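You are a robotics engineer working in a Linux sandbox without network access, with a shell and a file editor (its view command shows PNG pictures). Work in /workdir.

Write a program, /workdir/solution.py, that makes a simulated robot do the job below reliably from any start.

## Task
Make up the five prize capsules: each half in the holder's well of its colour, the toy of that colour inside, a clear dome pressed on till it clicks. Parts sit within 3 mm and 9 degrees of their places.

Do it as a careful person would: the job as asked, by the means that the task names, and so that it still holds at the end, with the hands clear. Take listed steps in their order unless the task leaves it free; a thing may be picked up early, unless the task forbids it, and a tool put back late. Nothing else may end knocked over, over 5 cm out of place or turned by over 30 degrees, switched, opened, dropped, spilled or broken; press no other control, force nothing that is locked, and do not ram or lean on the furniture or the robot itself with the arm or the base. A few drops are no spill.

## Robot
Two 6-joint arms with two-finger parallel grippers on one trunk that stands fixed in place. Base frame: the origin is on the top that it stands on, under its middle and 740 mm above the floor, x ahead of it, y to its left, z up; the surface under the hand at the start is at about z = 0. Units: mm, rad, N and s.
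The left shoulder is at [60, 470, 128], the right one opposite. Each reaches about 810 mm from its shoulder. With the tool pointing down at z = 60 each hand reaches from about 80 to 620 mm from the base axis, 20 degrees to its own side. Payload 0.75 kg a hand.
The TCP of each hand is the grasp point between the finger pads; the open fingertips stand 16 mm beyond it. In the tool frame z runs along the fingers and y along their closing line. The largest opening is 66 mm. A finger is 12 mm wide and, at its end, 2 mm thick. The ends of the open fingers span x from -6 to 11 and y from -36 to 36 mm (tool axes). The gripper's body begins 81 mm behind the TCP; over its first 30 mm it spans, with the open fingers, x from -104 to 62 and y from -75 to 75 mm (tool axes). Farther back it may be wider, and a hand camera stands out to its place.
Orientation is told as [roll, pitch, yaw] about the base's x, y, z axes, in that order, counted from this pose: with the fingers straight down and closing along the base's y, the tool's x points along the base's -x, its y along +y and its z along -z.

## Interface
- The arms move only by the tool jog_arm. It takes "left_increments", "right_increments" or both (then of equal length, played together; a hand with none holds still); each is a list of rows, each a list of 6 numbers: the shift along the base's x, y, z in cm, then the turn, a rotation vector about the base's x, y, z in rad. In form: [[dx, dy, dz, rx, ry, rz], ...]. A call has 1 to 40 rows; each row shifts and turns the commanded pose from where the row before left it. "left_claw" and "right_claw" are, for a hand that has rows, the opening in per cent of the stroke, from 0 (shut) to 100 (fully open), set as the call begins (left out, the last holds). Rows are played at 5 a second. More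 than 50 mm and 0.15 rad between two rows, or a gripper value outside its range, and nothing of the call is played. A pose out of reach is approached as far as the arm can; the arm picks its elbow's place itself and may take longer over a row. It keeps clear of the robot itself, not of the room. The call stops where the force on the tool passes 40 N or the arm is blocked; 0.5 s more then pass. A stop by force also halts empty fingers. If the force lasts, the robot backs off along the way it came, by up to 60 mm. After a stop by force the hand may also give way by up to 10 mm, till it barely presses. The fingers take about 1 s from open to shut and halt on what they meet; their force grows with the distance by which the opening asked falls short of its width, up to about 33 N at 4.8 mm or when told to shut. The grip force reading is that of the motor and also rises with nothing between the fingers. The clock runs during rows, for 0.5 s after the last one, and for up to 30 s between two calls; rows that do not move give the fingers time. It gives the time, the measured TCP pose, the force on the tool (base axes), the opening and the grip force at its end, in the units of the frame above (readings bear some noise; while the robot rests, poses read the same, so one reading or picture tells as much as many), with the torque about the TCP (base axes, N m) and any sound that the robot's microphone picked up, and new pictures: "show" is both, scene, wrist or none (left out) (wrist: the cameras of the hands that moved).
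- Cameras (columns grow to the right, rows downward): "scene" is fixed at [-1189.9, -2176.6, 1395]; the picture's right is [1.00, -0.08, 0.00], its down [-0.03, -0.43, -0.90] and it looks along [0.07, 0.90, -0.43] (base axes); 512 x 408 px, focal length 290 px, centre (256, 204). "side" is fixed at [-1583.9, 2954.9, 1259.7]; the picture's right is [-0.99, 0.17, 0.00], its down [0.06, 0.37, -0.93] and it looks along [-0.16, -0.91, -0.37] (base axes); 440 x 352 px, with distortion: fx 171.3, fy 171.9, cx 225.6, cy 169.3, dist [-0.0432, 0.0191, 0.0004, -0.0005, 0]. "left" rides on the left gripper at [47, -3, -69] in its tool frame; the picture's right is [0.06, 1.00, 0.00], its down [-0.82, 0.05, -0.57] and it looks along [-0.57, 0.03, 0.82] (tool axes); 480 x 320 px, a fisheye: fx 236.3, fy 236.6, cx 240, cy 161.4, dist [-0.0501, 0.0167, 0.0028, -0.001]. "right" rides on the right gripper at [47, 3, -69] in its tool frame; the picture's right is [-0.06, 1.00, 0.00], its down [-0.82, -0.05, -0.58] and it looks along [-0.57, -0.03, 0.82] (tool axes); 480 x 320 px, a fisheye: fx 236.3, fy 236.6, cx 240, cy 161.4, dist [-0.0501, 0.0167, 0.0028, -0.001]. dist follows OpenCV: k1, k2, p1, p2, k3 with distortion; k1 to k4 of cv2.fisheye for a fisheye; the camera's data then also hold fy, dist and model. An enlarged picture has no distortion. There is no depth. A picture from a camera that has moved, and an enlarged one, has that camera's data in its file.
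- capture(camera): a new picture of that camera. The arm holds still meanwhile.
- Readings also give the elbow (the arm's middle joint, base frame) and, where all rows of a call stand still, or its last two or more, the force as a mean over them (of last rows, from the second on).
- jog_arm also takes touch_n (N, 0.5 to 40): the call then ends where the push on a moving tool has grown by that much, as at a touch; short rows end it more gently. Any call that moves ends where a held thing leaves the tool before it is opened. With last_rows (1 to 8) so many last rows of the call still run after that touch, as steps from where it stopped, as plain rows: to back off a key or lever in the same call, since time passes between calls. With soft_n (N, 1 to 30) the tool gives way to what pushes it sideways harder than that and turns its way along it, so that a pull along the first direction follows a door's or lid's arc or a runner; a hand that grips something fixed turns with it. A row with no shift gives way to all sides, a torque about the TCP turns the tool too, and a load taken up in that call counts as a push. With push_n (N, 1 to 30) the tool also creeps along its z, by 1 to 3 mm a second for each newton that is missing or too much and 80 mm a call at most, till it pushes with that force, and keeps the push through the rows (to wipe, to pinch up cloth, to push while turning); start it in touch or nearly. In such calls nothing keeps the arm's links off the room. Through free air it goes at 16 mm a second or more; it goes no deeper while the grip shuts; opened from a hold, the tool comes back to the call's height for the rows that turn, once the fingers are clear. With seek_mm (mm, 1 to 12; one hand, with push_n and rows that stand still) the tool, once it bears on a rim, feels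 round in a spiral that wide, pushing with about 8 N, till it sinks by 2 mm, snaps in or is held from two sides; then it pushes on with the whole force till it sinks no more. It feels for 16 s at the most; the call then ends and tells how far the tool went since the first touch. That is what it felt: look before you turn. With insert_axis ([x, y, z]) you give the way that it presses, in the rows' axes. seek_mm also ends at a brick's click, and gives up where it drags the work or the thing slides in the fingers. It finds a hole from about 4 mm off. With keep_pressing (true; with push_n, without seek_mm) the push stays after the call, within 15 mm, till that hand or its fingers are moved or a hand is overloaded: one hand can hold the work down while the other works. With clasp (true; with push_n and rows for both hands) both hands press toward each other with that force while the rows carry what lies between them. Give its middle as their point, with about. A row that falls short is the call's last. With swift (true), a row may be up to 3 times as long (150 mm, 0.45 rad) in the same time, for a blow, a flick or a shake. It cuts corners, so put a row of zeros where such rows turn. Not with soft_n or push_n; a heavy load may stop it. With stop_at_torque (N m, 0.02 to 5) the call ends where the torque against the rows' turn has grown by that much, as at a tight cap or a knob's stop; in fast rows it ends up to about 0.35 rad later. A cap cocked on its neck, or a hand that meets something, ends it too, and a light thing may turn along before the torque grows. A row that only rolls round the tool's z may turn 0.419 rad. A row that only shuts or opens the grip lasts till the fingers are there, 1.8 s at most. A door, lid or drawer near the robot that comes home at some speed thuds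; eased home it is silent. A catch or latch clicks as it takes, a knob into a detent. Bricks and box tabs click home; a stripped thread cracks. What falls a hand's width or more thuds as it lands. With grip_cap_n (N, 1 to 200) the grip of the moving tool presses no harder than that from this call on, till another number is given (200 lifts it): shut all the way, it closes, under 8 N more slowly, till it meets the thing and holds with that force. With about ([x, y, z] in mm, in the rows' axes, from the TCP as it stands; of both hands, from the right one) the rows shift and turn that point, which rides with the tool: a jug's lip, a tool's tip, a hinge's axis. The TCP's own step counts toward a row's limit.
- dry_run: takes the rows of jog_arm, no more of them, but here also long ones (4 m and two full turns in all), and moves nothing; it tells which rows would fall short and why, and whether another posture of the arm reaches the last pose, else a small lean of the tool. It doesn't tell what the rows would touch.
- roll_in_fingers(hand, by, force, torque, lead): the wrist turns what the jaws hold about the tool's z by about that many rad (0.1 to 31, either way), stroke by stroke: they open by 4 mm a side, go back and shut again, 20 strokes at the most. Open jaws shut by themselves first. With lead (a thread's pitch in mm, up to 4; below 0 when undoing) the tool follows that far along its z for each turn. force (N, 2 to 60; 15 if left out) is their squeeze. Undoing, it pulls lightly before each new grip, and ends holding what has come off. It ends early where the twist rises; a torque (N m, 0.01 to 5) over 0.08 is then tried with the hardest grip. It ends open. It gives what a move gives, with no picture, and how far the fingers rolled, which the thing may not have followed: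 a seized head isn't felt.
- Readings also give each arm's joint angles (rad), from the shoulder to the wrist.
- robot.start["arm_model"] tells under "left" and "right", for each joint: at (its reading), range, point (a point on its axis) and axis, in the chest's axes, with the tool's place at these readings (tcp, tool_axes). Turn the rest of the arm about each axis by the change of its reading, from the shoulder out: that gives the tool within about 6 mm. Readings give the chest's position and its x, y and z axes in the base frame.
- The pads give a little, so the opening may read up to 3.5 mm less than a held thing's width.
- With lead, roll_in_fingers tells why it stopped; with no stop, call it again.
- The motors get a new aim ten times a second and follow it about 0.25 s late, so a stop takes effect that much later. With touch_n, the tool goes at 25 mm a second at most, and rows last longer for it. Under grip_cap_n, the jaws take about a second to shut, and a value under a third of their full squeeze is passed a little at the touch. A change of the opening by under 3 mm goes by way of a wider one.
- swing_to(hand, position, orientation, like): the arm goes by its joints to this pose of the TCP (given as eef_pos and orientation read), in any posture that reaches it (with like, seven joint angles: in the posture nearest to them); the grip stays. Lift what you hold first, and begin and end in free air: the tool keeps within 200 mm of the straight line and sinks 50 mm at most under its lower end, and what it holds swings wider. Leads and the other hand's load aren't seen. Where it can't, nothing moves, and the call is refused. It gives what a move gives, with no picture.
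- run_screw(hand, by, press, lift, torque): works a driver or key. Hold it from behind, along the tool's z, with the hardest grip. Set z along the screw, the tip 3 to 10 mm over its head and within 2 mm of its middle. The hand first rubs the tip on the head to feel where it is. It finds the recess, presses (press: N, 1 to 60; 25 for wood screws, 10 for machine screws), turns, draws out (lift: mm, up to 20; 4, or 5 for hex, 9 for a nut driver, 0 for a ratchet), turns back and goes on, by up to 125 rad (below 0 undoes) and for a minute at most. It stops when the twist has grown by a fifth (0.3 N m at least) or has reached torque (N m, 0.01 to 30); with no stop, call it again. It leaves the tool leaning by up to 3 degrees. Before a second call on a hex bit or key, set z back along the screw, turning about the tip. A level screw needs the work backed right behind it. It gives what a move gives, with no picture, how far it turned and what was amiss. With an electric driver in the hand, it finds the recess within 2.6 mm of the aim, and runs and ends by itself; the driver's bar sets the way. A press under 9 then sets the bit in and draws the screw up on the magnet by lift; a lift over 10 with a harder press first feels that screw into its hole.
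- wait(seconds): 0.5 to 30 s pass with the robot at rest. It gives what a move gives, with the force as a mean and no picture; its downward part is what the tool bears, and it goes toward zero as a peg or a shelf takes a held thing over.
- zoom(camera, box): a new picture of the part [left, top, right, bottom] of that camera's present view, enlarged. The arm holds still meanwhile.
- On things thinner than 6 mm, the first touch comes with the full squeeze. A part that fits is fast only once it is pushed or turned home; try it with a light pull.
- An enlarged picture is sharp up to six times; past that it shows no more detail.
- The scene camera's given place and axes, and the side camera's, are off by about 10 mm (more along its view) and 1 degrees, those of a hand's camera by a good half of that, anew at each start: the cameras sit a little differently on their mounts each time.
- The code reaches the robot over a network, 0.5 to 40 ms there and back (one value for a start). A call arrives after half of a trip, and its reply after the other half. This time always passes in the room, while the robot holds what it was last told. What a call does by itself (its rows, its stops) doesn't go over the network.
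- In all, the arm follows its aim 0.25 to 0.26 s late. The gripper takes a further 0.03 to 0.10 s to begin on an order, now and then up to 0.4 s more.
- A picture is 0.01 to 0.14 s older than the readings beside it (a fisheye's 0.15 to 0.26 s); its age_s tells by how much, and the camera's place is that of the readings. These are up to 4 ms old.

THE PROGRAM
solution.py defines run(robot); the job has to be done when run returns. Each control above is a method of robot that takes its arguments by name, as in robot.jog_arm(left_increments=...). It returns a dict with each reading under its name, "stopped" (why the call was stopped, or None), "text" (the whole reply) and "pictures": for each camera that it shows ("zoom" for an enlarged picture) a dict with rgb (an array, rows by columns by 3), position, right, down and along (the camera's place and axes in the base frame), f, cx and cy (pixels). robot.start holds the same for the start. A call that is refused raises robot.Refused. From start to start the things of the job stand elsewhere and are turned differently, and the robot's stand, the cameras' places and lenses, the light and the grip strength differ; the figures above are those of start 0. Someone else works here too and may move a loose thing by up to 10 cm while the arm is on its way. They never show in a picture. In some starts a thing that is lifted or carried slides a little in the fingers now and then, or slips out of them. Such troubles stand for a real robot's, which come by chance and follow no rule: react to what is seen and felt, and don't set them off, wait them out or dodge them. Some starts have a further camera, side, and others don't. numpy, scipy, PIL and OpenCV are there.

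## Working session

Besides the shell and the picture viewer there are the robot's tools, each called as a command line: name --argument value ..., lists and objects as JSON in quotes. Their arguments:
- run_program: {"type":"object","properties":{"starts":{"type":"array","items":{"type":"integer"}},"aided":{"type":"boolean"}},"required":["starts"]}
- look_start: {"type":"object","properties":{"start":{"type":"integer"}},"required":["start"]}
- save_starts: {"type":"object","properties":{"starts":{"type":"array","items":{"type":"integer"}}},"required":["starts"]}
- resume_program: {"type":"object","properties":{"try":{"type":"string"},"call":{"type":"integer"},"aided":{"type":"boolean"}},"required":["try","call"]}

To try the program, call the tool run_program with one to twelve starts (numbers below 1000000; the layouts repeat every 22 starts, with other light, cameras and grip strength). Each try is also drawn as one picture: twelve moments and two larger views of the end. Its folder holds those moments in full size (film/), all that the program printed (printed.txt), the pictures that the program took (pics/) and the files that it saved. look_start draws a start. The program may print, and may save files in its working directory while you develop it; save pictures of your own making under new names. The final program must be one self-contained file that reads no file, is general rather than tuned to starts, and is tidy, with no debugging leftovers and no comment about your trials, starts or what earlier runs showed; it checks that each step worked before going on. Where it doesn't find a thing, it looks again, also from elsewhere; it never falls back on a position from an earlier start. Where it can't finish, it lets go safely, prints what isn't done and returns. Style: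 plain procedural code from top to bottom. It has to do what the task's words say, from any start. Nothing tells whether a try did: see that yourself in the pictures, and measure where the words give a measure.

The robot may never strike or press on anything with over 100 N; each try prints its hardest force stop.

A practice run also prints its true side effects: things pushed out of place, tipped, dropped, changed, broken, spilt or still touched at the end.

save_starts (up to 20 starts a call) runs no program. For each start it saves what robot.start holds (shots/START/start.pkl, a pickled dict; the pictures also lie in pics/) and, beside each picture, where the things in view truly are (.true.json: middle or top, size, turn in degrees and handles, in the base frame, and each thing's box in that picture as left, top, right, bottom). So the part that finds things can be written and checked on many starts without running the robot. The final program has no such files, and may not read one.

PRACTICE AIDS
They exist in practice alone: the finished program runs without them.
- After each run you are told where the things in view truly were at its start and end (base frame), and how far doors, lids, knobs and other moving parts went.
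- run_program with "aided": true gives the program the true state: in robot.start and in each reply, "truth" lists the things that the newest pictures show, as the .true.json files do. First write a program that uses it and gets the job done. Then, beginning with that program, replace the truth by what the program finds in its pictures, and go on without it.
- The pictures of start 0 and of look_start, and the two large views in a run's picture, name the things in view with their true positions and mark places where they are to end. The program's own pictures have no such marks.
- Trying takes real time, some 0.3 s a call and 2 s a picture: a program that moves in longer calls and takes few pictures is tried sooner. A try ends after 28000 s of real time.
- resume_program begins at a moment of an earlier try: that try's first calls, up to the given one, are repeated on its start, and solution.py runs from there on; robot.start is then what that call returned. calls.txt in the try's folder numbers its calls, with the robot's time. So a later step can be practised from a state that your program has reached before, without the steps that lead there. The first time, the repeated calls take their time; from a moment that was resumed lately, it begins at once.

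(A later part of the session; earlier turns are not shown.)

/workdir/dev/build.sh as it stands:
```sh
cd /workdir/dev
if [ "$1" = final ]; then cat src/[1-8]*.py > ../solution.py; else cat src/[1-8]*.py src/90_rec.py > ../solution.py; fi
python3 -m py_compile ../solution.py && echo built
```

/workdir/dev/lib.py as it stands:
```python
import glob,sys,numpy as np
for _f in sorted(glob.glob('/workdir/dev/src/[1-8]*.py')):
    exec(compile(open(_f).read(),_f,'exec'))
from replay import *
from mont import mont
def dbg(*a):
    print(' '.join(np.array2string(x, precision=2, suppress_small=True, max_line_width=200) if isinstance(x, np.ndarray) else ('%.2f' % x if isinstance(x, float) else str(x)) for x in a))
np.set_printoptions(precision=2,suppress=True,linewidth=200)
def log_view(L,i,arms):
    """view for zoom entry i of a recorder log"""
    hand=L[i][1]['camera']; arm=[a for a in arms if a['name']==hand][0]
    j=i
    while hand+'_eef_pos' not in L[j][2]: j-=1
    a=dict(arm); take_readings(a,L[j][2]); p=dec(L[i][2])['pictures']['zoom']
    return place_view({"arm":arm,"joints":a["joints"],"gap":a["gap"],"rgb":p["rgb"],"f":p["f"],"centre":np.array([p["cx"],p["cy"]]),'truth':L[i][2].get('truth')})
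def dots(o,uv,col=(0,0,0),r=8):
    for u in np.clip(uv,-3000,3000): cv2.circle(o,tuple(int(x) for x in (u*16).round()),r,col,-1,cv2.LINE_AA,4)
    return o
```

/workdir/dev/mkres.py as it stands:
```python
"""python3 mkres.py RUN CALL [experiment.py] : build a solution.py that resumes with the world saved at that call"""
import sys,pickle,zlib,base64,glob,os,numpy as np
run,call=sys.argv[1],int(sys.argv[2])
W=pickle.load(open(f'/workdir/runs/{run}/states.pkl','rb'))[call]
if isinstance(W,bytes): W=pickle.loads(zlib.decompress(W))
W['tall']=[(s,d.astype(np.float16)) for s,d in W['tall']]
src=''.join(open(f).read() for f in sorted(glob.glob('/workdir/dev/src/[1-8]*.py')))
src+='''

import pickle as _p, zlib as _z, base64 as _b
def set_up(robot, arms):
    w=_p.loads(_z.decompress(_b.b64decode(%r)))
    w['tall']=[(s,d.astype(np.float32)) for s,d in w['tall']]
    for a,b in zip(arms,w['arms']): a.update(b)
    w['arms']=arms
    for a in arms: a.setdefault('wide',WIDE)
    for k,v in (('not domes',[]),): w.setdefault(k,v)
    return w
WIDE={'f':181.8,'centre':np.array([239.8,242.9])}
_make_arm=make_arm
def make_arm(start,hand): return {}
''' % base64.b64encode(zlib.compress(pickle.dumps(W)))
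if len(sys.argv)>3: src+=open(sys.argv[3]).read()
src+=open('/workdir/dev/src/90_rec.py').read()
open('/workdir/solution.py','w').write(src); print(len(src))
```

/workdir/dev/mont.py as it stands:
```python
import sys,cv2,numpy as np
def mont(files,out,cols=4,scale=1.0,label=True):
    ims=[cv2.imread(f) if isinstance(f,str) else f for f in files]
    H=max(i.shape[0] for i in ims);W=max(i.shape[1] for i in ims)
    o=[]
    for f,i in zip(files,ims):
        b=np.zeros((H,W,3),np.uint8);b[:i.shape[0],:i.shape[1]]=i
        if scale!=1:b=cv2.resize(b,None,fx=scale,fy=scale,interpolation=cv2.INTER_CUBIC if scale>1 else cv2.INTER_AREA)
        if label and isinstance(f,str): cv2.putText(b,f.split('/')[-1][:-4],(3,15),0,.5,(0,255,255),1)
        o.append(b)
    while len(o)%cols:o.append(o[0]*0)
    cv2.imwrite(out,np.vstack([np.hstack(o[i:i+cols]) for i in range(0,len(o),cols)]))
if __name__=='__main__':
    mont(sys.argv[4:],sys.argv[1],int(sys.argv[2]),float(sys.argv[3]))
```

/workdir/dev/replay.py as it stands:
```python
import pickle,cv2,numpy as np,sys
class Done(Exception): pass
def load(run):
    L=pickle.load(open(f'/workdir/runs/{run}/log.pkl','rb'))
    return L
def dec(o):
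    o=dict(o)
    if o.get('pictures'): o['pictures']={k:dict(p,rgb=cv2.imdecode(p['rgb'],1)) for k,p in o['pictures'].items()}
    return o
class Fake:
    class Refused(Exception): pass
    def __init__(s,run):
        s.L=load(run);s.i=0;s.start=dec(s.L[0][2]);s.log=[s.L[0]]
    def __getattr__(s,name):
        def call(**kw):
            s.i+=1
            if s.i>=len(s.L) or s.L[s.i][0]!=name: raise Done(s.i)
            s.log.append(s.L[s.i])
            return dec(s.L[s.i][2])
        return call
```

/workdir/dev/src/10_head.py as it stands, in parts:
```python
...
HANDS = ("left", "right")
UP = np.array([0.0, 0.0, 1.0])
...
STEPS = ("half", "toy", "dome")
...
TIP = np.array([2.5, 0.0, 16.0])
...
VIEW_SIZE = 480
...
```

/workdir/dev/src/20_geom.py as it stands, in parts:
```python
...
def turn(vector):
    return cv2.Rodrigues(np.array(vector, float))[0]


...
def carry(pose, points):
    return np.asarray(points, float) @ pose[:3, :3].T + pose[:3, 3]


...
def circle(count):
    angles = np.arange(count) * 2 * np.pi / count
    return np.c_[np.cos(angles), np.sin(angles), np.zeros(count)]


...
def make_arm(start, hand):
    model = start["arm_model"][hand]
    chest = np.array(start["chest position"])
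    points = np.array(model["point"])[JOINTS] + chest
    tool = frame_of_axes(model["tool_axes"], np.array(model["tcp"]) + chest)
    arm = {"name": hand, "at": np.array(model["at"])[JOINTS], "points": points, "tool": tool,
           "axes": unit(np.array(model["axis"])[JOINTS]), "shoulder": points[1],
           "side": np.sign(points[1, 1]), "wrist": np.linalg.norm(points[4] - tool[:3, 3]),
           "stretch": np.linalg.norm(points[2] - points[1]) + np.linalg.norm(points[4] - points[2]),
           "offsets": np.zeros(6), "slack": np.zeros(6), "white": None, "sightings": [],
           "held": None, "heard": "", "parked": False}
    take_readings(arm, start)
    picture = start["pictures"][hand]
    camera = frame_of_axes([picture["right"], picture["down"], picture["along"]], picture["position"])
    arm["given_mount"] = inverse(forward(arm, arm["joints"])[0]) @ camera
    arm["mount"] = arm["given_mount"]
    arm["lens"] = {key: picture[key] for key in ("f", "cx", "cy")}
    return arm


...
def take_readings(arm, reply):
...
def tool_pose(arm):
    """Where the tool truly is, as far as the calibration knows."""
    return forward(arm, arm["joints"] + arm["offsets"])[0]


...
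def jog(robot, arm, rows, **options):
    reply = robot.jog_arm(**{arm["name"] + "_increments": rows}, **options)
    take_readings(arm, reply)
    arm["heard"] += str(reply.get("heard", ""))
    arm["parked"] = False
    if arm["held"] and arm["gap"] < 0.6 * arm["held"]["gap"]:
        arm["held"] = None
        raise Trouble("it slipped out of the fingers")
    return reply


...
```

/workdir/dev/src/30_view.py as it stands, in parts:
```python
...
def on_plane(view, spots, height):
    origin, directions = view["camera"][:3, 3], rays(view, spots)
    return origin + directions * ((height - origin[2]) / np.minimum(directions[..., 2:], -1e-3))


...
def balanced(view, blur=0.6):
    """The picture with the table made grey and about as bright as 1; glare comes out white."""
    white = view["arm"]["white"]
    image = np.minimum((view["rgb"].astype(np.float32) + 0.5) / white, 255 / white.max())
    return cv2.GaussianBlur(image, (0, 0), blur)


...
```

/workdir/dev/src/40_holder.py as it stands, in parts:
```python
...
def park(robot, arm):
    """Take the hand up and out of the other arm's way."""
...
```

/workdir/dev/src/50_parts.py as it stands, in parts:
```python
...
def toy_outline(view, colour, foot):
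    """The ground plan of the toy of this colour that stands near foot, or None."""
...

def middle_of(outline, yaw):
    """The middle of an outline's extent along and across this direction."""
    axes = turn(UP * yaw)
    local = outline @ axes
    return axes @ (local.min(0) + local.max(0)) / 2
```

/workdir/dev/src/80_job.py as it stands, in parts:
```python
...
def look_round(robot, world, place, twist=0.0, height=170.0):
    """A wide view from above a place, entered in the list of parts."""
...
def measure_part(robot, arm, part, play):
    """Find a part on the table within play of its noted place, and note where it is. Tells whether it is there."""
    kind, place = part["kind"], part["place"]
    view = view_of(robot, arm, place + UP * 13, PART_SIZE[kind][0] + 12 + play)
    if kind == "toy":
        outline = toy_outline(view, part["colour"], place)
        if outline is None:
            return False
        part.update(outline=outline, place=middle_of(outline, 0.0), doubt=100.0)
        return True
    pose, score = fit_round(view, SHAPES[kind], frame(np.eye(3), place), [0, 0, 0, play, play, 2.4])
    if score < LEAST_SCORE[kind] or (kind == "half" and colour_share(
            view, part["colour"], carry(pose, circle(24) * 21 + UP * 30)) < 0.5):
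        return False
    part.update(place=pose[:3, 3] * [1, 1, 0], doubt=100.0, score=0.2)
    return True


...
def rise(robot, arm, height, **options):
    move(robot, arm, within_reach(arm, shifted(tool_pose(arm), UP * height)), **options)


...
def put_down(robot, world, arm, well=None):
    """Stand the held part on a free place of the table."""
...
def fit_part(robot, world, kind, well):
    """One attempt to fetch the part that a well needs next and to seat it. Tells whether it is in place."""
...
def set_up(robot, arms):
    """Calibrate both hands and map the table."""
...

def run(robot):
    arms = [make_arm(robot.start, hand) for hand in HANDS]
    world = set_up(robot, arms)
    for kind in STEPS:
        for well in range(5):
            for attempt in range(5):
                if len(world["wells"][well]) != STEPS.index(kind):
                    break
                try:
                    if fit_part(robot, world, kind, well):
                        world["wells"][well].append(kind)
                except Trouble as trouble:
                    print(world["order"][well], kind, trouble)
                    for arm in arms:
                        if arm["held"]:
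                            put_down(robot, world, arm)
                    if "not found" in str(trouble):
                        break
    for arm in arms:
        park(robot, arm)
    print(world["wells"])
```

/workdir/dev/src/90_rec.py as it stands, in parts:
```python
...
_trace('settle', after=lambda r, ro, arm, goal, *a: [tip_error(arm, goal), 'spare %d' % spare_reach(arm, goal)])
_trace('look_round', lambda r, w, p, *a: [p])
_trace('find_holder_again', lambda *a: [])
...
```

View /workdir/v/a.png

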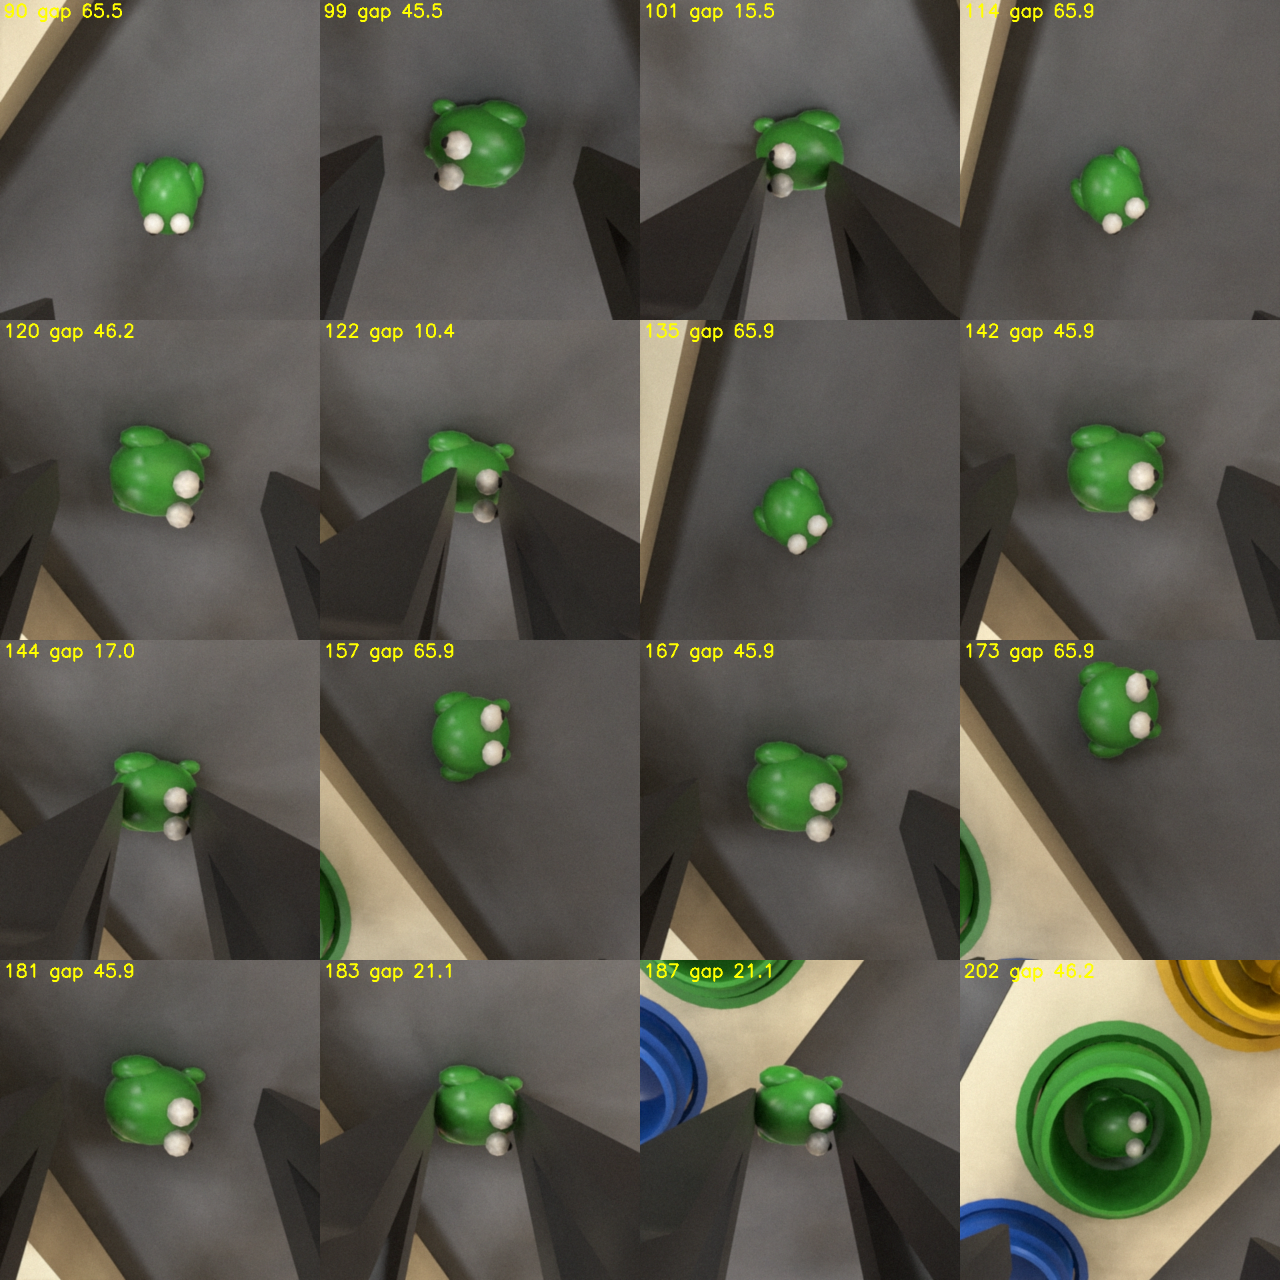

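```bash
cd /workdir/dev; python3 - <<'E'
s=open('src/50_parts.py').read()
s=s.replace('''def middle_of(outline, yaw):''','''def frog_outline(view, outline):
    """The frog is widest low down; higher up it is an oval that is narrow along the line of its white eyes."""
    image = balanced(view, 1.0)
    places = on_plane(view, np.moveaxis(np.mgrid[0:VIEW_SIZE, 0:VIEW_SIZE][::-1], 0, -1), 15.0)[..., :2]
    distance, pale = np.linalg.norm(places - outline.mean(0)[:2], axis=2), image.min(2)
    eyes = (distance < 15) & (pale > 0.75 * image.max(2)) & (pale > 1.3 * np.median(pale[distance < 32]))
    eyes = places[cv2.morphologyEx(eyes.astype(np.uint8), cv2.MORPH_OPEN, np.ones((5, 5))) > 0]
    if len(eyes) < 20:
        return outline
    spreads, axes = np.linalg.eigh(np.cov(eyes.T))
    if not (spreads[0] < 2.2 ** 2 and 2.8 ** 2 < spreads[1] < 6 ** 2):
        return outline
    yaw = np.arctan2(axes[1, 0], axes[0, 0])
    return middle_of(outline, yaw) + (circle(36) * [12, 8, 0]) @ turn(UP * yaw).T


def middle_of(outline, yaw):''')
open('src/50_parts.py','w').write(s)
s=open('src/80_job.py').read()
s=s.replace('''            return False
        part.update(outline=outline,''','''            return False
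        if part["colour"] == "green":
            outline = frog_outline(view, outline)
        part.update(outline=outline,''')
open('src/80_job.py','w').write(s)
E
cat > t21.py <<'E'
exec(open('lib.py').read())
import pickle
arms=pickle.load(open('../runs/008_start22/states.pkl','rb'))[64]['arms']
L=load('014_start22')
for i in (90,99,114,120,135,142,157,167,173,181):
    v=log_view(L,i,arms); t=[t for t in v['truth'] if 'frog' in t['name']][0]
    o=toy_outline(v,'green',np.array(t['centre'])*[1,1,0]+[6,-3,0]); f=frog_outline(v,o)
    d=f[0]-f.mean(0)
    print(i,f is not o,round(np.degrees(np.arctan2(d[1],d[0]))%180-180,1),t['yaw'],f.mean(0)-t['centre'])
E
python3 t21.py
```

```text
90 True -46.3 -46.0 [ 5.83 -1.51 -9.  ]
99 False -7.5 -46.0 [ 2.61 -3.25 -9.  ]
114 True -34.2 -34.0 [ 5.58 -1.67 -9.  ]
120 True -33.3 -34.0 [ 6.58 -0.17 -9.  ]
135 True -26.8 -26.0 [ 6.08 -2.48 -9.  ]
142 True -26.7 -26.0 [ 6.74 -0.83 -9.  ]
157 True -30.3 -30.0 [ 6.44 -3.38 -9.  ]
167 True -29.7 -30.0 [ 7.29 -0.81 -9.  ]
173 True -26.3 -26.0 [ 6.36 -3.88 -9.  ]
181 True -25.4 -26.0 [ 6.9  -0.68 -9.  ]
```

```bash
cd /workdir/dev; python3 - <<'E'
s=open('src/20_geom.py').read()
s=s.replace('''"held": None, "heard": "",''','''"held": None, "lost": None, "heard": "",''')
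s=s.replace('''        arm["held"] = None
        raise Trouble''','''        arm["held"], arm["lost"] = None, dict(arm["held"], place=(tool_pose(arm) @ arm["held"]["hold"])[:3, 3])
        raise Trouble''')
open('src/20_geom.py','w').write(s)
s=open('src/80_job.py').read()
a=s.index('def run(robot):')
s=s[:a]+'''def empty_hands(robot, world):
    """After trouble: put down what is still held, and look for what has been lost."""
    for arm in world["arms"] * 3:
        try:
            if arm["held"]:
                put_down(robot, world, arm)
            if arm["lost"]:
                lost, arm["lost"] = arm["lost"], None
                rise(robot, arm, 50.0, stride=12.0)
                look_round(robot, world, lost["place"], height=120.0)
        except (Trouble, robot.Refused):
            continue


def run(robot):
    arms = [make_arm(robot.start, hand) for hand in HANDS]
    world = set_up(robot, arms)
    for kind in STEPS:
        for well in range(5):
            for attempt in range(7):
                if len(world["wells"][well]) != STEPS.index(kind):
                    break
                try:
                    if fit_part(robot, world, kind, well):
                        world["wells"][well].append(kind)
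                except (Trouble, robot.Refused) as trouble:
                    print(world["order"][well], kind, trouble)
                    empty_hands(robot, world)
                    if "not found" in str(trouble):
                        break
    for arm in arms:
        park(robot, arm)
    print([len(done) for done in world["wells"]])
'''
open('src/80_job.py','w').write(s)
E
sed -i "s/for a in arms: a.setdefault('wide',WIDE)/for a in arms: a.setdefault('wide',WIDE); a.setdefault('lost',None)/" mkres.py; sh build.sh
```

```text
built
```

run_program --starts '[1,2,3,4]' --aided true

```text
start 1: the program crashed; ended at 366 s after 281 calls; force stops 0; side effects: none; picture: runs/015_start1/film.png
truly, at the start (base frame, mm): capsule holder middle [310.0, 5.0, 14.0], turned 86.0 degrees; capsule half middle [331.0, -270.0, 16.0], turned -158.0 degrees; toy car middle [200.0, -5.0, 9.0], turned -23.0 degrees; capsule half middle [593.0, -338.0, 16.0], turned 101.0 degrees; capsule half middle [438.0, 181.0, 16.0], turned -176.0 degrees; toy frog middle [477.0, -154.0, 9.0], turned 36.0 degrees; capsule half middle [513.0, 108.0, 16.0], turned -111.0 degrees; toy die middle [428.0, 267.0, 10.0], turned -117.0 degrees; capsule half middle [331.0, 301.0, 16.0], turned 77.0 degrees; toy pig middle [403.0, -376.0, 10.0], turned 174.0 degrees; capsule dome middle [421.0, 79.0, 13.0], turned -67.0 degrees; capsule dome middle [139.0, -111.0, 13.0], turned -175.0 degrees; capsule dome middle [489.0, -77.0, 13.0], turned -144.0 degrees; capsule dome middle [396.0, 398.0, 13.0], turned -122.0 degrees; capsule dome middle [497.0, 282.0, 13.0], turned -129.0 degrees; leaflet middle [714.0, 65.0, 133.0], turned -88.0 degrees
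truly, at the end (base frame, mm): capsule holder middle [310.0, 5.0, 14.0], turned 86.0 degrees; capsule half middle [300.0, -126.0, 28.0], turned -141.0 degrees; toy car middle [300.0, -126.0, 25.0], turned -124.0 degrees; capsule half middle [306.0, -60.0, 28.0], turned 129.0 degrees; capsule half middle [310.0, 6.0, 28.0], turned 161.0 degrees; toy frog middle [476.0, -155.0, 9.0], turned 43.0 degrees; capsule half middle [314.0, 72.0, 28.0], turned -130.0 degrees; toy die middle [428.0, 267.0, 10.0], turned -117.0 degrees; capsule half middle [320.0, 138.0, 28.0], turned 56.0 degrees; toy pig middle [403.0, -376.0, 10.0], turned 174.0 degrees; capsule dome middle [421.0, 79.0, 13.0], turned -67.0 degrees; capsule dome middle [139.0, -111.0, 13.0], turned -175.0 degrees; capsule dome middle [489.0, -77.0, 13.0], turned -144.0 degrees; capsule dome middle [396.0, 398.0, 13.0], turned -122.0 degrees; capsule dome middle [497.0, 282.0, 13.0], turned -129.0 degrees; leaflet middle [714.0, 65.0, 133.0], turned -88.0 degrees
red toy it is not where it was seen
green toy it slipped out of the fingers
Traceback (most recent call last):
  File "solution.py", line 1487, in run
    if fit_part(robot, world, kind, well):
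       ~~~~~~~~^^^^^^^^^^^^^^^^^^^^^^^^^^
  File "solution.py", line 1535, in g
    try: r = f(*a, **k)
             ~^^^^^^^^^
  File "solution.py", line 1431, in fit_part
    arm, direct = grip_part(robot, world, part, seat_of(world, kind, well))
                  ~~~~~~~~~^^^^^^^^^^^^^^^^^^^^^^^^^^^^^^^^^^^^^^^^^^^^^^^^
  File "solution.py", line 1535, in g
    try: r = f(*a, **k)
             ~^^^^^^^^^
  File "solution.py", line 1194, in grip_part
    move(robot, arm, shifted(tool_pose(arm), UP * 16), stride=6.0, rest=0)
    ~~~~^^^^^^^^^^^^^^^^^^^^^^^^^^^^^^^^^^^^^^^^^^^^^^^^^^^^^^^^^^^^^^^^^^
  File "solution.py", line 248, in move
    return follow(robot, arm, path[1:], rest, **options)
  File "solution.py", line 232, in follow
    reply = jog(robot, arm, (rows + [[0.0] * 6] * rest)[:40], **options)
  File "solution.py", line 213, in jog
    raise Trouble("it slipped out of the fingers")
<run_path>.Trouble: it slipped out of the fingers

During handling of the above exception, another exception occurred:

Traceback (most recent call last):
  File "solution.py", line 1577, in run
    _run(r)
    ~~~~^^^
  File "solution.py", line 1491, in run
    empty_hands(robot, world)
    ~~~~~~~~~~~^^^^^^^^^^^^^^
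  File "solution.py", line 1473, in empty_hands
    look_round(robot, world, lost["place"], height=120.0)
    ~~~~~~~~~~^^^^^^^^^^^^^^^^^^^^^^^^^^^^^^^^^^^^^^^^^^^
  File "solution.py", line 1534, in g
    if before: dbg(name, *before(*a, **k))
                          ~~~~~~^^^^^^^^^
TypeError: <lambda>() got an unexpected keyword argument 'height'

start 2: the program crashed; ended at 343 s after 254 calls; force stops 0; side effects: none; picture: runs/015_start2/film.png
truly, at the start (base frame, mm): capsule holder middle [315.0, 70.0, 14.0], turned -90.0 degrees; capsule half middle [231.0, -161.0, 16.0], turned 70.0 degrees; toy car middle [402.0, 240.0, 9.0], turned 170.0 degrees; capsule half middle [407.0, -205.0, 16.0], turned 150.0 degrees; toy duck middle [299.0, -179.0, 11.0], turned 118.0 degrees; capsule half middle [169.0, 55.0, 16.0], turned -44.0 degrees; toy frog middle [543.0, 233.0, 9.0], turned -50.0 degrees; capsule half middle [491.0, 410.0, 16.0], turned -108.0 degrees; toy die middle [233.0, 52.0, 10.0], turned -121.0 degrees; capsule half middle [365.0, 355.0, 16.0], turned 42.0 degrees; toy pig middle [549.0, 137.0, 10.0], turned -16.0 degrees; capsule dome middle [541.0, 78.0, 13.0], turned 1.0 degrees; capsule dome middle [550.0, -105.0, 13.0], turned 2.0 degrees; capsule dome middle [422.0, 65.0, 13.0], turned 102.0 degrees; capsule dome middle [212.0, 484.0, 13.0], turned -94.0 degrees; capsule dome middle [467.0, 327.0, 13.0], turned -65.0 degrees
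truly, at the end (base frame, mm): capsule holder middle [315.0, 70.0, 14.0], turned -90.0 degrees; capsule half middle [314.0, 202.0, 28.0], turned 39.0 degrees; toy car middle [402.0, 240.0, 9.0], turned 170.0 degrees; capsule half middle [315.0, 136.0, 28.0], turned 136.0 degrees; toy duck middle [299.0, -179.0, 11.0], turned 118.0 degrees; capsule half middle [315.0, 69.0, 28.0], turned -38.0 degrees; toy frog middle [543.0, 233.0, 9.0], turned -50.0 degrees; capsule half middle [316.0, 4.0, 28.0], turned -164.0 degrees; toy die middle [233.0, 52.0, 10.0], turned -121.0 degrees; capsule half middle [314.0, -62.0, 28.0], turned 3.0 degrees; toy pig middle [552.0, 135.0, 10.0], turned -29.0 degrees; capsule dome middle [541.0, 78.0, 13.0], turned 1.0 degrees; capsule dome middle [422.0, 65.0, 13.0], turned 102.0 degrees; capsule dome middle [212.0, 484.0, 13.0], turned -94.0 degrees; capsule dome middle [467.0, 327.0, 13.0], turned -65.0 degrees; leaflet middle [715.0, 111.0, 133.0], turned -90.0 degrees
pink toy it slipped out of the fingers
Traceback (most recent call last):
  File "solution.py", line 1487, in run
    if fit_part(robot, world, kind, well):
       ~~~~~~~~^^^^^^^^^^^^^^^^^^^^^^^^^^
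  File "solution.py", line 1535, in g
    try: r = f(*a, **k)
             ~^^^^^^^^^
  File "solution.py", line 1431, in fit_part
    arm, direct = grip_part(robot, world, part, seat_of(world, kind, well))
                  ~~~~~~~~~^^^^^^^^^^^^^^^^^^^^^^^^^^^^^^^^^^^^^^^^^^^^^^^^
  File "solution.py", line 1535, in g
    try: r = f(*a, **k)
             ~^^^^^^^^^
  File "solution.py", line 1194, in grip_part
    move(robot, arm, shifted(tool_pose(arm), UP * 16), stride=6.0, rest=0)
    ~~~~^^^^^^^^^^^^^^^^^^^^^^^^^^^^^^^^^^^^^^^^^^^^^^^^^^^^^^^^^^^^^^^^^^
  File "solution.py", line 248, in move
    return follow(robot, arm, path[1:], rest, **options)
  File "solution.py", line 232, in follow
    reply = jog(robot, arm, (rows + [[0.0] * 6] * rest)[:40], **options)
  File "solution.py", line 213, in jog
    raise Trouble("it slipped out of the fingers")
<run_path>.Trouble: it slipped out of the fingers

During handling of the above exception, another exception occurred:

Traceback (most recent call last):
  File "solution.py", line 1577, in run
    _run(r)
    ~~~~^^^
  File "solution.py", line 1491, in run
    empty_hands(robot, world)
    ~~~~~~~~~~~^^^^^^^^^^^^^^
  File "solution.py", line 1473, in empty_hands
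    look_round(robot, world, lost["place"], height=120.0)
    ~~~~~~~~~~^^^^^^^^^^^^^^^^^^^^^^^^^^^^^^^^^^^^^^^^^^^
  File "solution.py", line 1534, in g
    if before: dbg(name, *before(*a, **k))
                          ~~~~~~^^^^^^^^^
TypeError: <lambda>() got an unexpected keyword argument 'height'

start 3: the program ran to its end; ended at 817 s after 630 calls; force stops 0; side effects: none; picture: runs/015_start3/film.png
truly, at the start (base frame, mm): capsule holder middle [258.0, 71.0, 14.0], turned -89.0 degrees; capsule half middle [291.0, -217.0, 16.0], turned -34.0 degrees; toy car middle [169.0, 262.0, 9.0], turned 65.0 degrees; capsule half middle [176.0, -264.0, 16.0], turned -18.0 degrees; toy duck middle [389.0, -55.0, 11.0], turned 113.0 degrees; capsule half middle [312.0, 467.0, 16.0], turned -99.0 degrees; toy frog middle [128.0, 14.0, 9.0], turned 83.0 degrees; capsule half middle [143.0, 107.0, 16.0], turned 61.0 degrees; toy die middle [410.0, 161.0, 10.0], turned -74.0 degrees; capsule half middle [485.0, 115.0, 16.0], turned 122.0 degrees; toy pig middle [522.0, -84.0, 10.0], turned 170.0 degrees; capsule dome middle [526.0, -248.0, 13.0], turned -82.0 degrees; capsule dome middle [450.0, 27.0, 13.0], turned -137.0 degrees; capsule dome middle [354.0, -296.0, 13.0], turned 93.0 degrees; capsule dome middle [438.0, 308.0, 13.0], turned 27.0 degrees; capsule dome middle [362.0, 241.0, 13.0], turned -10.0 degrees
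truly, at the end (base frame, mm): capsule holder middle [258.0, 71.0, 14.0], turned -89.0 degrees; capsule half middle [257.0, 203.0, 28.0], turned 40.0 degrees; toy car middle [257.0, 202.0, 25.0], turned 125.0 degrees; toy duck middle [256.0, 136.0, 27.0], turned 130.0 degrees; capsule half middle [258.0, 71.0, 28.0], turned -160.0 degrees; capsule half middle [259.0, 6.0, 28.0], turned 71.0 degrees; toy die middle [258.0, 7.0, 26.0], turned -159.0 degrees; capsule half middle [260.0, -62.0, 28.0], turned 92.0 degrees; toy pig middle [260.0, -64.0, 26.0], turned -112.0 degrees; capsule dome middle [259.0, 6.0, 51.0], turned -40.0 degrees; capsule dome middle [258.0, 71.0, 51.0], turned -145.0 degrees; capsule dome middle [260.0, -62.0, 51.0], turned 126.0 degrees; capsule dome middle [257.0, 203.0, 51.0], turned 0.0 degrees; capsule dome middle [257.0, 137.0, 51.0], turned -30.0 degrees
red half it is not where it was seen
green toy the fingers missed it
green toy the fingers missed it
[3, 3, 3, 3, 3]

start 4: the program crashed; ended at 309 s after 233 calls; force stops 0; side effects: none; picture: runs/015_start4/film.png
truly, at the start (base frame, mm): capsule holder middle [280.0, 33.0, 14.0], turned -89.0 degrees; capsule half middle [147.0, -43.0, 16.0], turned 26.0 degrees; toy car middle [429.0, 246.0, 9.0], turned 51.0 degrees; capsule half middle [384.0, -79.0, 16.0], turned -40.0 degrees; toy duck middle [520.0, -192.0, 11.0], turned -94.0 degrees; capsule half middle [44.0, 241.0, 16.0], turned 133.0 degrees; toy frog middle [154.0, 308.0, 9.0], turned -24.0 degrees; capsule half middle [484.0, 326.0, 16.0], turned -101.0 degrees; toy die middle [158.0, 57.0, 10.0], turned 17.0 degrees; capsule half middle [400.0, 409.0, 16.0], turned 150.0 degrees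; toy pig middle [103.0, 93.0, 10.0], turned 124.0 degrees; capsule dome middle [243.0, -214.0, 13.0], turned 128.0 degrees; capsule dome middle [156.0, -253.0, 13.0], turned -39.0 degrees; capsule dome middle [409.0, -245.0, 13.0], turned -85.0 degrees; capsule dome middle [329.0, 279.0, 13.0], turned 155.0 degrees; capsule dome middle [236.0, 364.0, 13.0], turned 120.0 degrees
truly, at the end (base frame, mm): capsule holder middle [280.0, 33.0, 14.0], turned -89.0 degrees; capsule half middle [277.0, 165.0, 28.0], turned 41.0 degrees; toy car middle [429.0, 246.0, 9.0], turned 51.0 degrees; capsule half middle [279.0, 98.0, 28.0], turned -21.0 degrees; capsule half middle [279.0, 33.0, 28.0], turned -170.0 degrees; toy frog middle [154.0, 308.0, 9.0], turned -24.0 degrees; capsule half middle [281.0, -32.0, 28.0], turned -149.0 degrees; toy die middle [158.0, 57.0, 10.0], turned 17.0 degrees; capsule half middle [282.0, -98.0, 28.0], turned 93.0 degrees; toy pig middle [103.0, 93.0, 10.0], turned 125.0 degrees; capsule dome middle [243.0, -214.0, 13.0], turned 128.0 degrees; capsule dome middle [409.0, -245.0, 13.0], turned -85.0 degrees; capsule dome middle [329.0, 279.0, 13.0], turned 155.0 degrees; capsule dome middle [236.0, 364.0, 13.0], turned 120.0 degrees
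green half it is not between the fingers
green half it is not where it was seen
pink toy it slipped out of the fingers
Traceback (most recent call last):
  File "solution.py", line 1487, in run
    if fit_part(robot, world, kind, well):
       ~~~~~~~~^^^^^^^^^^^^^^^^^^^^^^^^^^
  File "solution.py", line 1535, in g
    try: r = f(*a, **k)
             ~^^^^^^^^^
  File "solution.py", line 1431, in fit_part
    arm, direct = grip_part(robot, world, part, seat_of(world, kind, well))
                  ~~~~~~~~~^^^^^^^^^^^^^^^^^^^^^^^^^^^^^^^^^^^^^^^^^^^^^^^^
  File "solution.py", line 1535, in g
    try: r = f(*a, **k)
             ~^^^^^^^^^
  File "solution.py", line 1194, in grip_part
    move(robot, arm, shifted(tool_pose(arm), UP * 16), stride=6.0, rest=0)
    ~~~~^^^^^^^^^^^^^^^^^^^^^^^^^^^^^^^^^^^^^^^^^^^^^^^^^^^^^^^^^^^^^^^^^^
  File "solution.py", line 248, in move
    return follow(robot, arm, path[1:], rest, **options)
  File "solution.py", line 232, in follow
    reply = jog(robot, arm, (rows + [[0.0] * 6] * rest)[:40], **options)
  File "solution.py", line 213, in jog
    raise Trouble("it slipped out of the fingers")
<run_path>.Trouble: it slipped out of the fingers

During handling of the above exception, another exception occurred:

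Traceback (most recent call last):
  File "solution.py", line 1577, in run
    _run(r)
    ~~~~^^^
  File "solution.py", line 1491, in run
    empty_hands(robot, world)
    ~~~~~~~~~~~^^^^^^^^^^^^^^
  File "solution.py", line 1473, in empty_hands
    look_round(robot, world, lost["place"], height=120.0)
    ~~~~~~~~~~^^^^^^^^^^^^^^^^^^^^^^^^^^^^^^^^^^^^^^^^^^^
  File "solution.py", line 1534, in g
    if before: dbg(name, *before(*a, **k))
                          ~~~~~~^^^^^^^^^
TypeError: <lambda>() got an unexpected keyword argument 'height'
```

```bash
cd /workdir/dev; sed -i "s/_trace('look_round', lambda r, w, p, \*a: \[p\])/_trace('look_round', lambda r, w, p, *a, **k: [p])/" src/90_rec.py; for s in 1 2 3 4; do echo "== $s"; grep -n "real" ../runs/015_start$s/dbg.txt; head -1 ../runs/015_start$s/dbg.txt | cut -c1-200;  grep -B9 "TROUBLE" ../runs/015_start$s/dbg.txt | cut -c1-170; done; ls -la --time-style=full-iso ../runs/015_start*/log.pkl
```

```text
== 1
205:[281] real 442.80 cpu 22.04
[64] set_up -> P[312.7,7.9,0.]tilt0.0 ([-0.1,0.2,-0.1,-0.9,0.1,0.2] [-0.3,-0.,-0.5,2.,-0.8,-1.9]) ([45.9,-3.2,-65.1] [42.3,5.6,-67.1]) ([84.5,85.5,83.5] [75.5,78.5,77.5]) (8 8)  
[194] press_down -> 7.00 P[322.1,139.8,12.]tilt0.1 [321.5,139.8,11.6]
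[198] floor_detail -> 0.24
[198] fit_round -> 0.55 P[322.2,140.2,11.]tilt1.0 d [0.7,0.4,-0.6]
[198] is_seated -> True [321.5,139.8,11.6] ((half [320.,138.,28.] 56.00 0))
[198] fit_part -> True
[198] fit_part ========= toy red t=0
[198] plan_grip -> [201.7,-3.5,0.] right lean 0.00 twist 0.00 True 0.00
[203] measure_part -> False [201.7,-3.5,0.] ()
[203] look_round [201.7,-3.5,0.]
[205] fit_part TROUBLE it is not where it was seen
--
[267] fit_part -> True
[267] fit_part ========= toy green t=0
[267] plan_grip -> [475.8,-150.,0.] right lean 0.00 twist 0.00 True 0.17
[270] measure_part -> True [480.3,-150.6,0.] ((frog [477.,-154.,9.] 36.00 0))
[270] plan_grip -> [480.3,-150.6,0.] right lean 0.00 twist 0.00 True 0.19
[275] settle -> [0.2,-0.2,1.4] spare 54
[277] measure_part -> True [479.5,-151.2,0.] ((frog [477.,-154.,9.] 36.00 0))
[279] ends_of_held_toy -> [-10.8,9.4]
[280]    ! stopped in row 3 (right hand): the held thing left the tool; the commanded pose is now the measured one | heard None
[280] fit_part TROUBLE it slipped out of the fingers
== 2
185:[254] real 399.63 cpu 21.38
[64] set_up -> P[318.3,65.3,0.]tilt0.0 ([0.,0.4,-0.6,1.8,-1.7,-1.1] [-0.,0.6,-0.5,-2.,1.4,-4.4]) ([45.1,-5.4,-63.5] [51.9,2.6,-77.3]) ([102.5,94.5,89.5] [101.5,94.5,88.5]) (7 8)  
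[240] fit_part -> True
[240] fit_part ========= toy pink t=0
[240] plan_grip -> [552.1,130.5,0.] left lean 0.28 twist -0.40 False 10.64
[243] measure_part -> True [554.5,129.6,0.] (( pig [549.,137.,10.] -16.00 0))
[243] plan_grip -> [554.5,129.6,0.] left lean 0.28 twist 0.00 False 12.92
[248] settle -> [0.,0.2,0.5] spare 41
[250] measure_part -> True [554.1,129.2,0.] (( pig [549.,137.,10.] -16.00 0))
[252] ends_of_held_toy -> [-13.9,14.3]
[253]    ! stopped in row 3 (left hand): the held thing left the tool; the commanded pose is now the measured one | heard None
[253] fit_part TROUBLE it slipped out of the fingers
== 3
408:[630] real 1114.74 cpu 49.27
[64] set_up -> P[250.3,70.7,0.]tilt0.0 ([-0.,-0.1,-0.2,0.2,2.4,-1.2] [0.4,0.3,-0.1,-0.9,2.,4.2]) ([49.2,-6.8,-81.4] [52.9,2.4,-80.8]) ([120.5,115.5,116.5] [123.5,128.5,137.5]) (8 8)  
[64] set_up -> P[250.3,70.7,0.]tilt0.0 ([-0.,-0.1,-0.2,0.2,2.4,-1.2] [0.4,0.3,-0.1,-0.9,2.,4.2]) ([49.2,-6.8,-81.4] [52.9,2.4,-80.8]) ([120.5,115.5,116.5] [123.5,128.5,13
 ((half green [308.,467.]) (toy red [161.,261.]) (dome 0.04 [75.,594.]) (dome 0.12 [354.,234.]) (half pink [481.,112.]) (toy blue [402.,159.]) (dome 0.09 [432.,306.]) (do
[64] fit_part ========= half red t=90
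[64] plan_grip -> [283.7,-221.6,0.] right lean 0.00 twist 0.00 False 8.00
[67] fit_round -> 0.10 P[287.3,-224.8,-1.]tilt0.0 d [3.6,-3.2,-1.]
[67] measure_part -> False [283.7,-221.6,0.] ()
[67] look_round [283.7,-221.6,0.]
[69] fit_part TROUBLE it is not where it was seen
--
[334] is_seated -> True [248.9,135.7,14.8] ((half [257.,137.,28.] 21.00 0) (duck [256.,136.,27.] 129.00 0))
[334] fit_part -> True
[334] fit_part ========= toy green t=0
[334] plan_grip -> [119.9,12.6,0.] left lean 0.07 twist -0.80 True 4.12
[337] measure_part -> True [119.7,16.3,0.] ((frog [128.,14.,9.] 83.00 0))
[337] plan_grip -> [119.7,16.3,0.] left lean 0.00 twist -0.84 True 9.96
[345] settle -> [-0.2,-0.3,1.5] spare 123
[347] measure_part -> True [122.1,16.1,0.] ((frog [128.,14.,9.] 83.00 0))
[348]    ! stopped in row 6 (left hand): the held thing left the tool; the commanded pose is now the measured one | heard None
[350] fit_part TROUBLE the fingers missed it
[350] fit_part ========= toy green t=467
[350] plan_grip -> [122.1,16.1,0.] left lean 0.00 twist 2.04 True 10.29
[355] measure_part -> True [120.6,10.2,0.] ((frog [128.,10.,9.] 103.00 0))
[355] plan_grip -> [120.6,10.2,0.] left lean 0.00 twist 1.92 True 15.29
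[364] settle -> [-0.6,1.8,0.3] spare 120
[366] measure_part -> True [117.6,8.7,0.] ((frog [128.,10.,9.] 103.00 0))
[369] fit_part TROUBLE the fingers missed it
== 4
169:[233] real 369.96 cpu 19.87
[64] set_up -> P[273.4,33.9,0.]tilt0.0 ([-0.4,-0.1,0.3,0.6,2.3,0.3] [0.1,0.,-0.3,0.8,1.4,-0.4]) ([42.4,-3.8,-70.8] [55.4,9.3,-77.4]) ([90.5,84.5,82.5] [81.5,79.5,81.5]) (9 9)  
[114] fit_part -> True
[114] fit_part ========= half green t=0
[114] plan_grip -> [34.5,243.6,0.] left lean 0.00 twist 0.00 True 0.00
[117] fit_round -> 0.65 P[36.9,240.2,-0.6]tilt0.0 d [0.2,1.2,-0.6]
[117] measure_part -> True [36.9,240.2,-0.] ((half [44.,241.,16.] 133.00 0))
[117] plan_grip -> [36.9,240.2,-0.] left lean 0.00 twist 0.00 True 0.00
[122] settle -> [0.6,-0.1,0.6] spare 337
[124] fit_round -> 0.09 P[40.9,240.6,1.6]tilt0.0 d [4.,0.4,1.6]
[124] measure_part -> False [36.9,240.2,-0.] ()
[125] fit_part TROUBLE it is not between the fingers
[125] fit_part ========= half green t=169
[125] plan_grip -> [36.9,240.2,-0.] left lean 0.00 twist 0.00 True 0.00
[128] fit_round -> 0.06 P[40.7,244.2,-2.4]tilt0.0 d [3.8,4.,-2.4]
[128] measure_part -> False [36.9,240.2,-0.] ()
[128] look_round [36.9,240.2,-0.]
[130] fit_part TROUBLE it is not where it was seen
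--
[214] fit_part -> True
[214] fit_part ========= toy pink t=0
[214] plan_grip -> [96.4,92.7,0.] right lean 0.07 twist -0.20 True 2.34
[219] measure_part -> True [96.1,92.9,0.] (( pig [103.,93.,10.] 124.00 0))
[219] plan_grip -> [96.1,92.9,0.] right lean 0.00 twist 0.72 True 3.99
[227] settle -> [-0.4,-0.6,-1.5] spare 18
[229] measure_part -> True [96.6,92.4,0.] (( pig [103.,93.,10.] 124.00 0))
[231] ends_of_held_toy -> [-12.6,12.8]
[232]    ! stopped in row 3 (right hand): the held thing left the tool; the commanded pose is now the measured one | heard None
[232] fit_part TROUBLE it slipped out of the fingers
-rw-r--r-- 1 agent agent 23578688 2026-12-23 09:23:43.745107596 +0000 ../runs/015_start1/log.pkl
-rw-r--r-- 1 agent agent 24365156 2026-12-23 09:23:02.281109458 +0000 ../runs/015_start2/log.pkl
-rw-r--r-- 1 agent agent 52022943 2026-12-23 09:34:58.121077311 +0000 ../runs/015_start3/log.pkl
-rw-r--r-- 1 agent agent 20081345 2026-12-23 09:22:32.133110812 +0000 ../runs/015_start4/log.pkl
```

```bash
cd /workdir/dev; cat >> lib.py <<'E'
import pickle,zlib
def state(run,call=None):
    S=pickle.load(open(f'/workdir/runs/{run}/states.pkl','rb'))
    W=S[min(S) if call is None else call]
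    return pickle.loads(zlib.decompress(W)) if isinstance(W,bytes) else W
def sheet(ims,name='a',cols=4,size=320):
    ims=[cv2.resize(i,(size,size),interpolation=cv2.INTER_AREA) for i in ims]
    while len(ims)%cols: ims.append(ims[0]*0)
    cv2.imwrite(f'/workdir/v/{name}.png',np.vstack([np.hstack(ims[k:k+cols]) for k in range(0,len(ims),cols)])[...,::-1])
def pic(L,i,txt=''):
    im=dec(L[i][2])['pictures']['zoom']['rgb'].copy()
    cv2.putText(im,'%d %s'%(i,txt),(5,25),0,.9,(255,255,0),2); return im
E
cat > t22.py <<'E'
exec(open('lib.py').read())
ims=[]
for run in sys.argv[1:]:
    L=load(run); arms=state(run)['arms']
    for i,(n,kw,o) in enumerate(L):
        if n=='jog_arm' and 'grip_cap_n' in kw:
            hand='left' if 'left_claw' in kw else 'right'; a=dict([a for a in arms if a['name']==hand][0])
            j=i-1
            while hand+'_eef_pos' not in L[j][2]: j-=1
            if L[j][2][hand+'_finger_gap']>55: continue
            take_readings(a,L[j][2]); t0=carry(tool_pose(a),TIP); take_readings(a,o); t1=carry(tool_pose(a),TIP)
            tr=L[i-1][2].get('truth') or []
            t=min([t for t in tr if 'toy' in t['name']],key=lambda t:np.hypot(*(t['centre']-t0)[:2]),default=None)
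            nxt=[k for k in range(i+1,i+4) if k<len(L) and L[k][0]=='jog_arm'][0]
            yaw=np.degrees(np.arctan2(-tool_pose(a)[1,0],-tool_pose(a)[0,0]))
            dbg(run[-7:],i,hand,t and t['name'],'tipz',t0[2],t1[2],'gap',o[hand+'_finger_gap'],L[nxt][2][hand+'_finger_gap'],'lean %.0f'%np.degrees(np.arccos(-tool_pose(a)[2,2])),t and 'dyaw %.0f'%((yaw-t['yaw']+90)%180-90),'F',o[hand+'_wrist_force'][2]-L[j][2][hand+'_wrist_force'][2])
            if L[nxt][2][hand+'_finger_gap']<5: ims+=[pic(L,i-1,run[-7:])]+([pic(L,i+1)] if L[i+1][0]=='zoom' else [pic(L,i-1)*0])
if ims: sheet(ims)
E
python3 t22.py 015_start1 015_start2 015_start3 015_start4
```

```text
_start1 216 right toy car tipz 10.90 11.02 gap 13.70 13.70 lean 0 dyaw 1 F -0.60
_start1 243 right toy duck tipz 12.14 11.62 gap 13.70 13.70 lean 0 dyaw -1 F 1.40
_start1 278 right toy frog tipz 9.53 9.13 gap 18.30 0.00 lean 0 dyaw 1 F 0.90
_start2 251 left toy pig tipz 12.62 13.15 gap 13.80 0.20 lean 16 dyaw -19 F 2.20
_start3 260 left toy car tipz 13.09 11.88 gap 13.10 13.10 lean 0 dyaw -1 F 0.60
_start3 293 right toy duck tipz 10.44 10.13 gap 14.20 14.20 lean 0 dyaw 4 F 2.10
_start3 314 left toy duck tipz 13.23 15.40 gap 11.50 11.50 lean 4 dyaw -8 F 0.30
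_start3 348 left toy frog tipz 9.74 15.88 gap 0.00 45.50 lean 1 dyaw -33 F 1.30
_start3 367 left toy frog tipz 7.67 15.92 gap 0.00 46.10 lean 1 dyaw -76 F 2.10
_start3 382 left toy frog tipz 3.29 1.78 gap 22.10 22.10 lean 0 dyaw 83 F 3.50
_start3 414 left toy die tipz 15.93 13.70 gap 18.40 18.40 lean 0 dyaw 87 F -2.10
_start3 445 right toy pig tipz 14.01 13.20 gap 13.00 13.00 lean 20 dyaw -5 F 3.60
_start3 467 right toy pig tipz 10.80 10.74 gap 14.60 14.60 lean 5 dyaw -4 F 0.00
_start4 230 right toy pig tipz 14.36 14.57 gap 12.40 0.00 lean 0 dyaw 4 F 2.90
```

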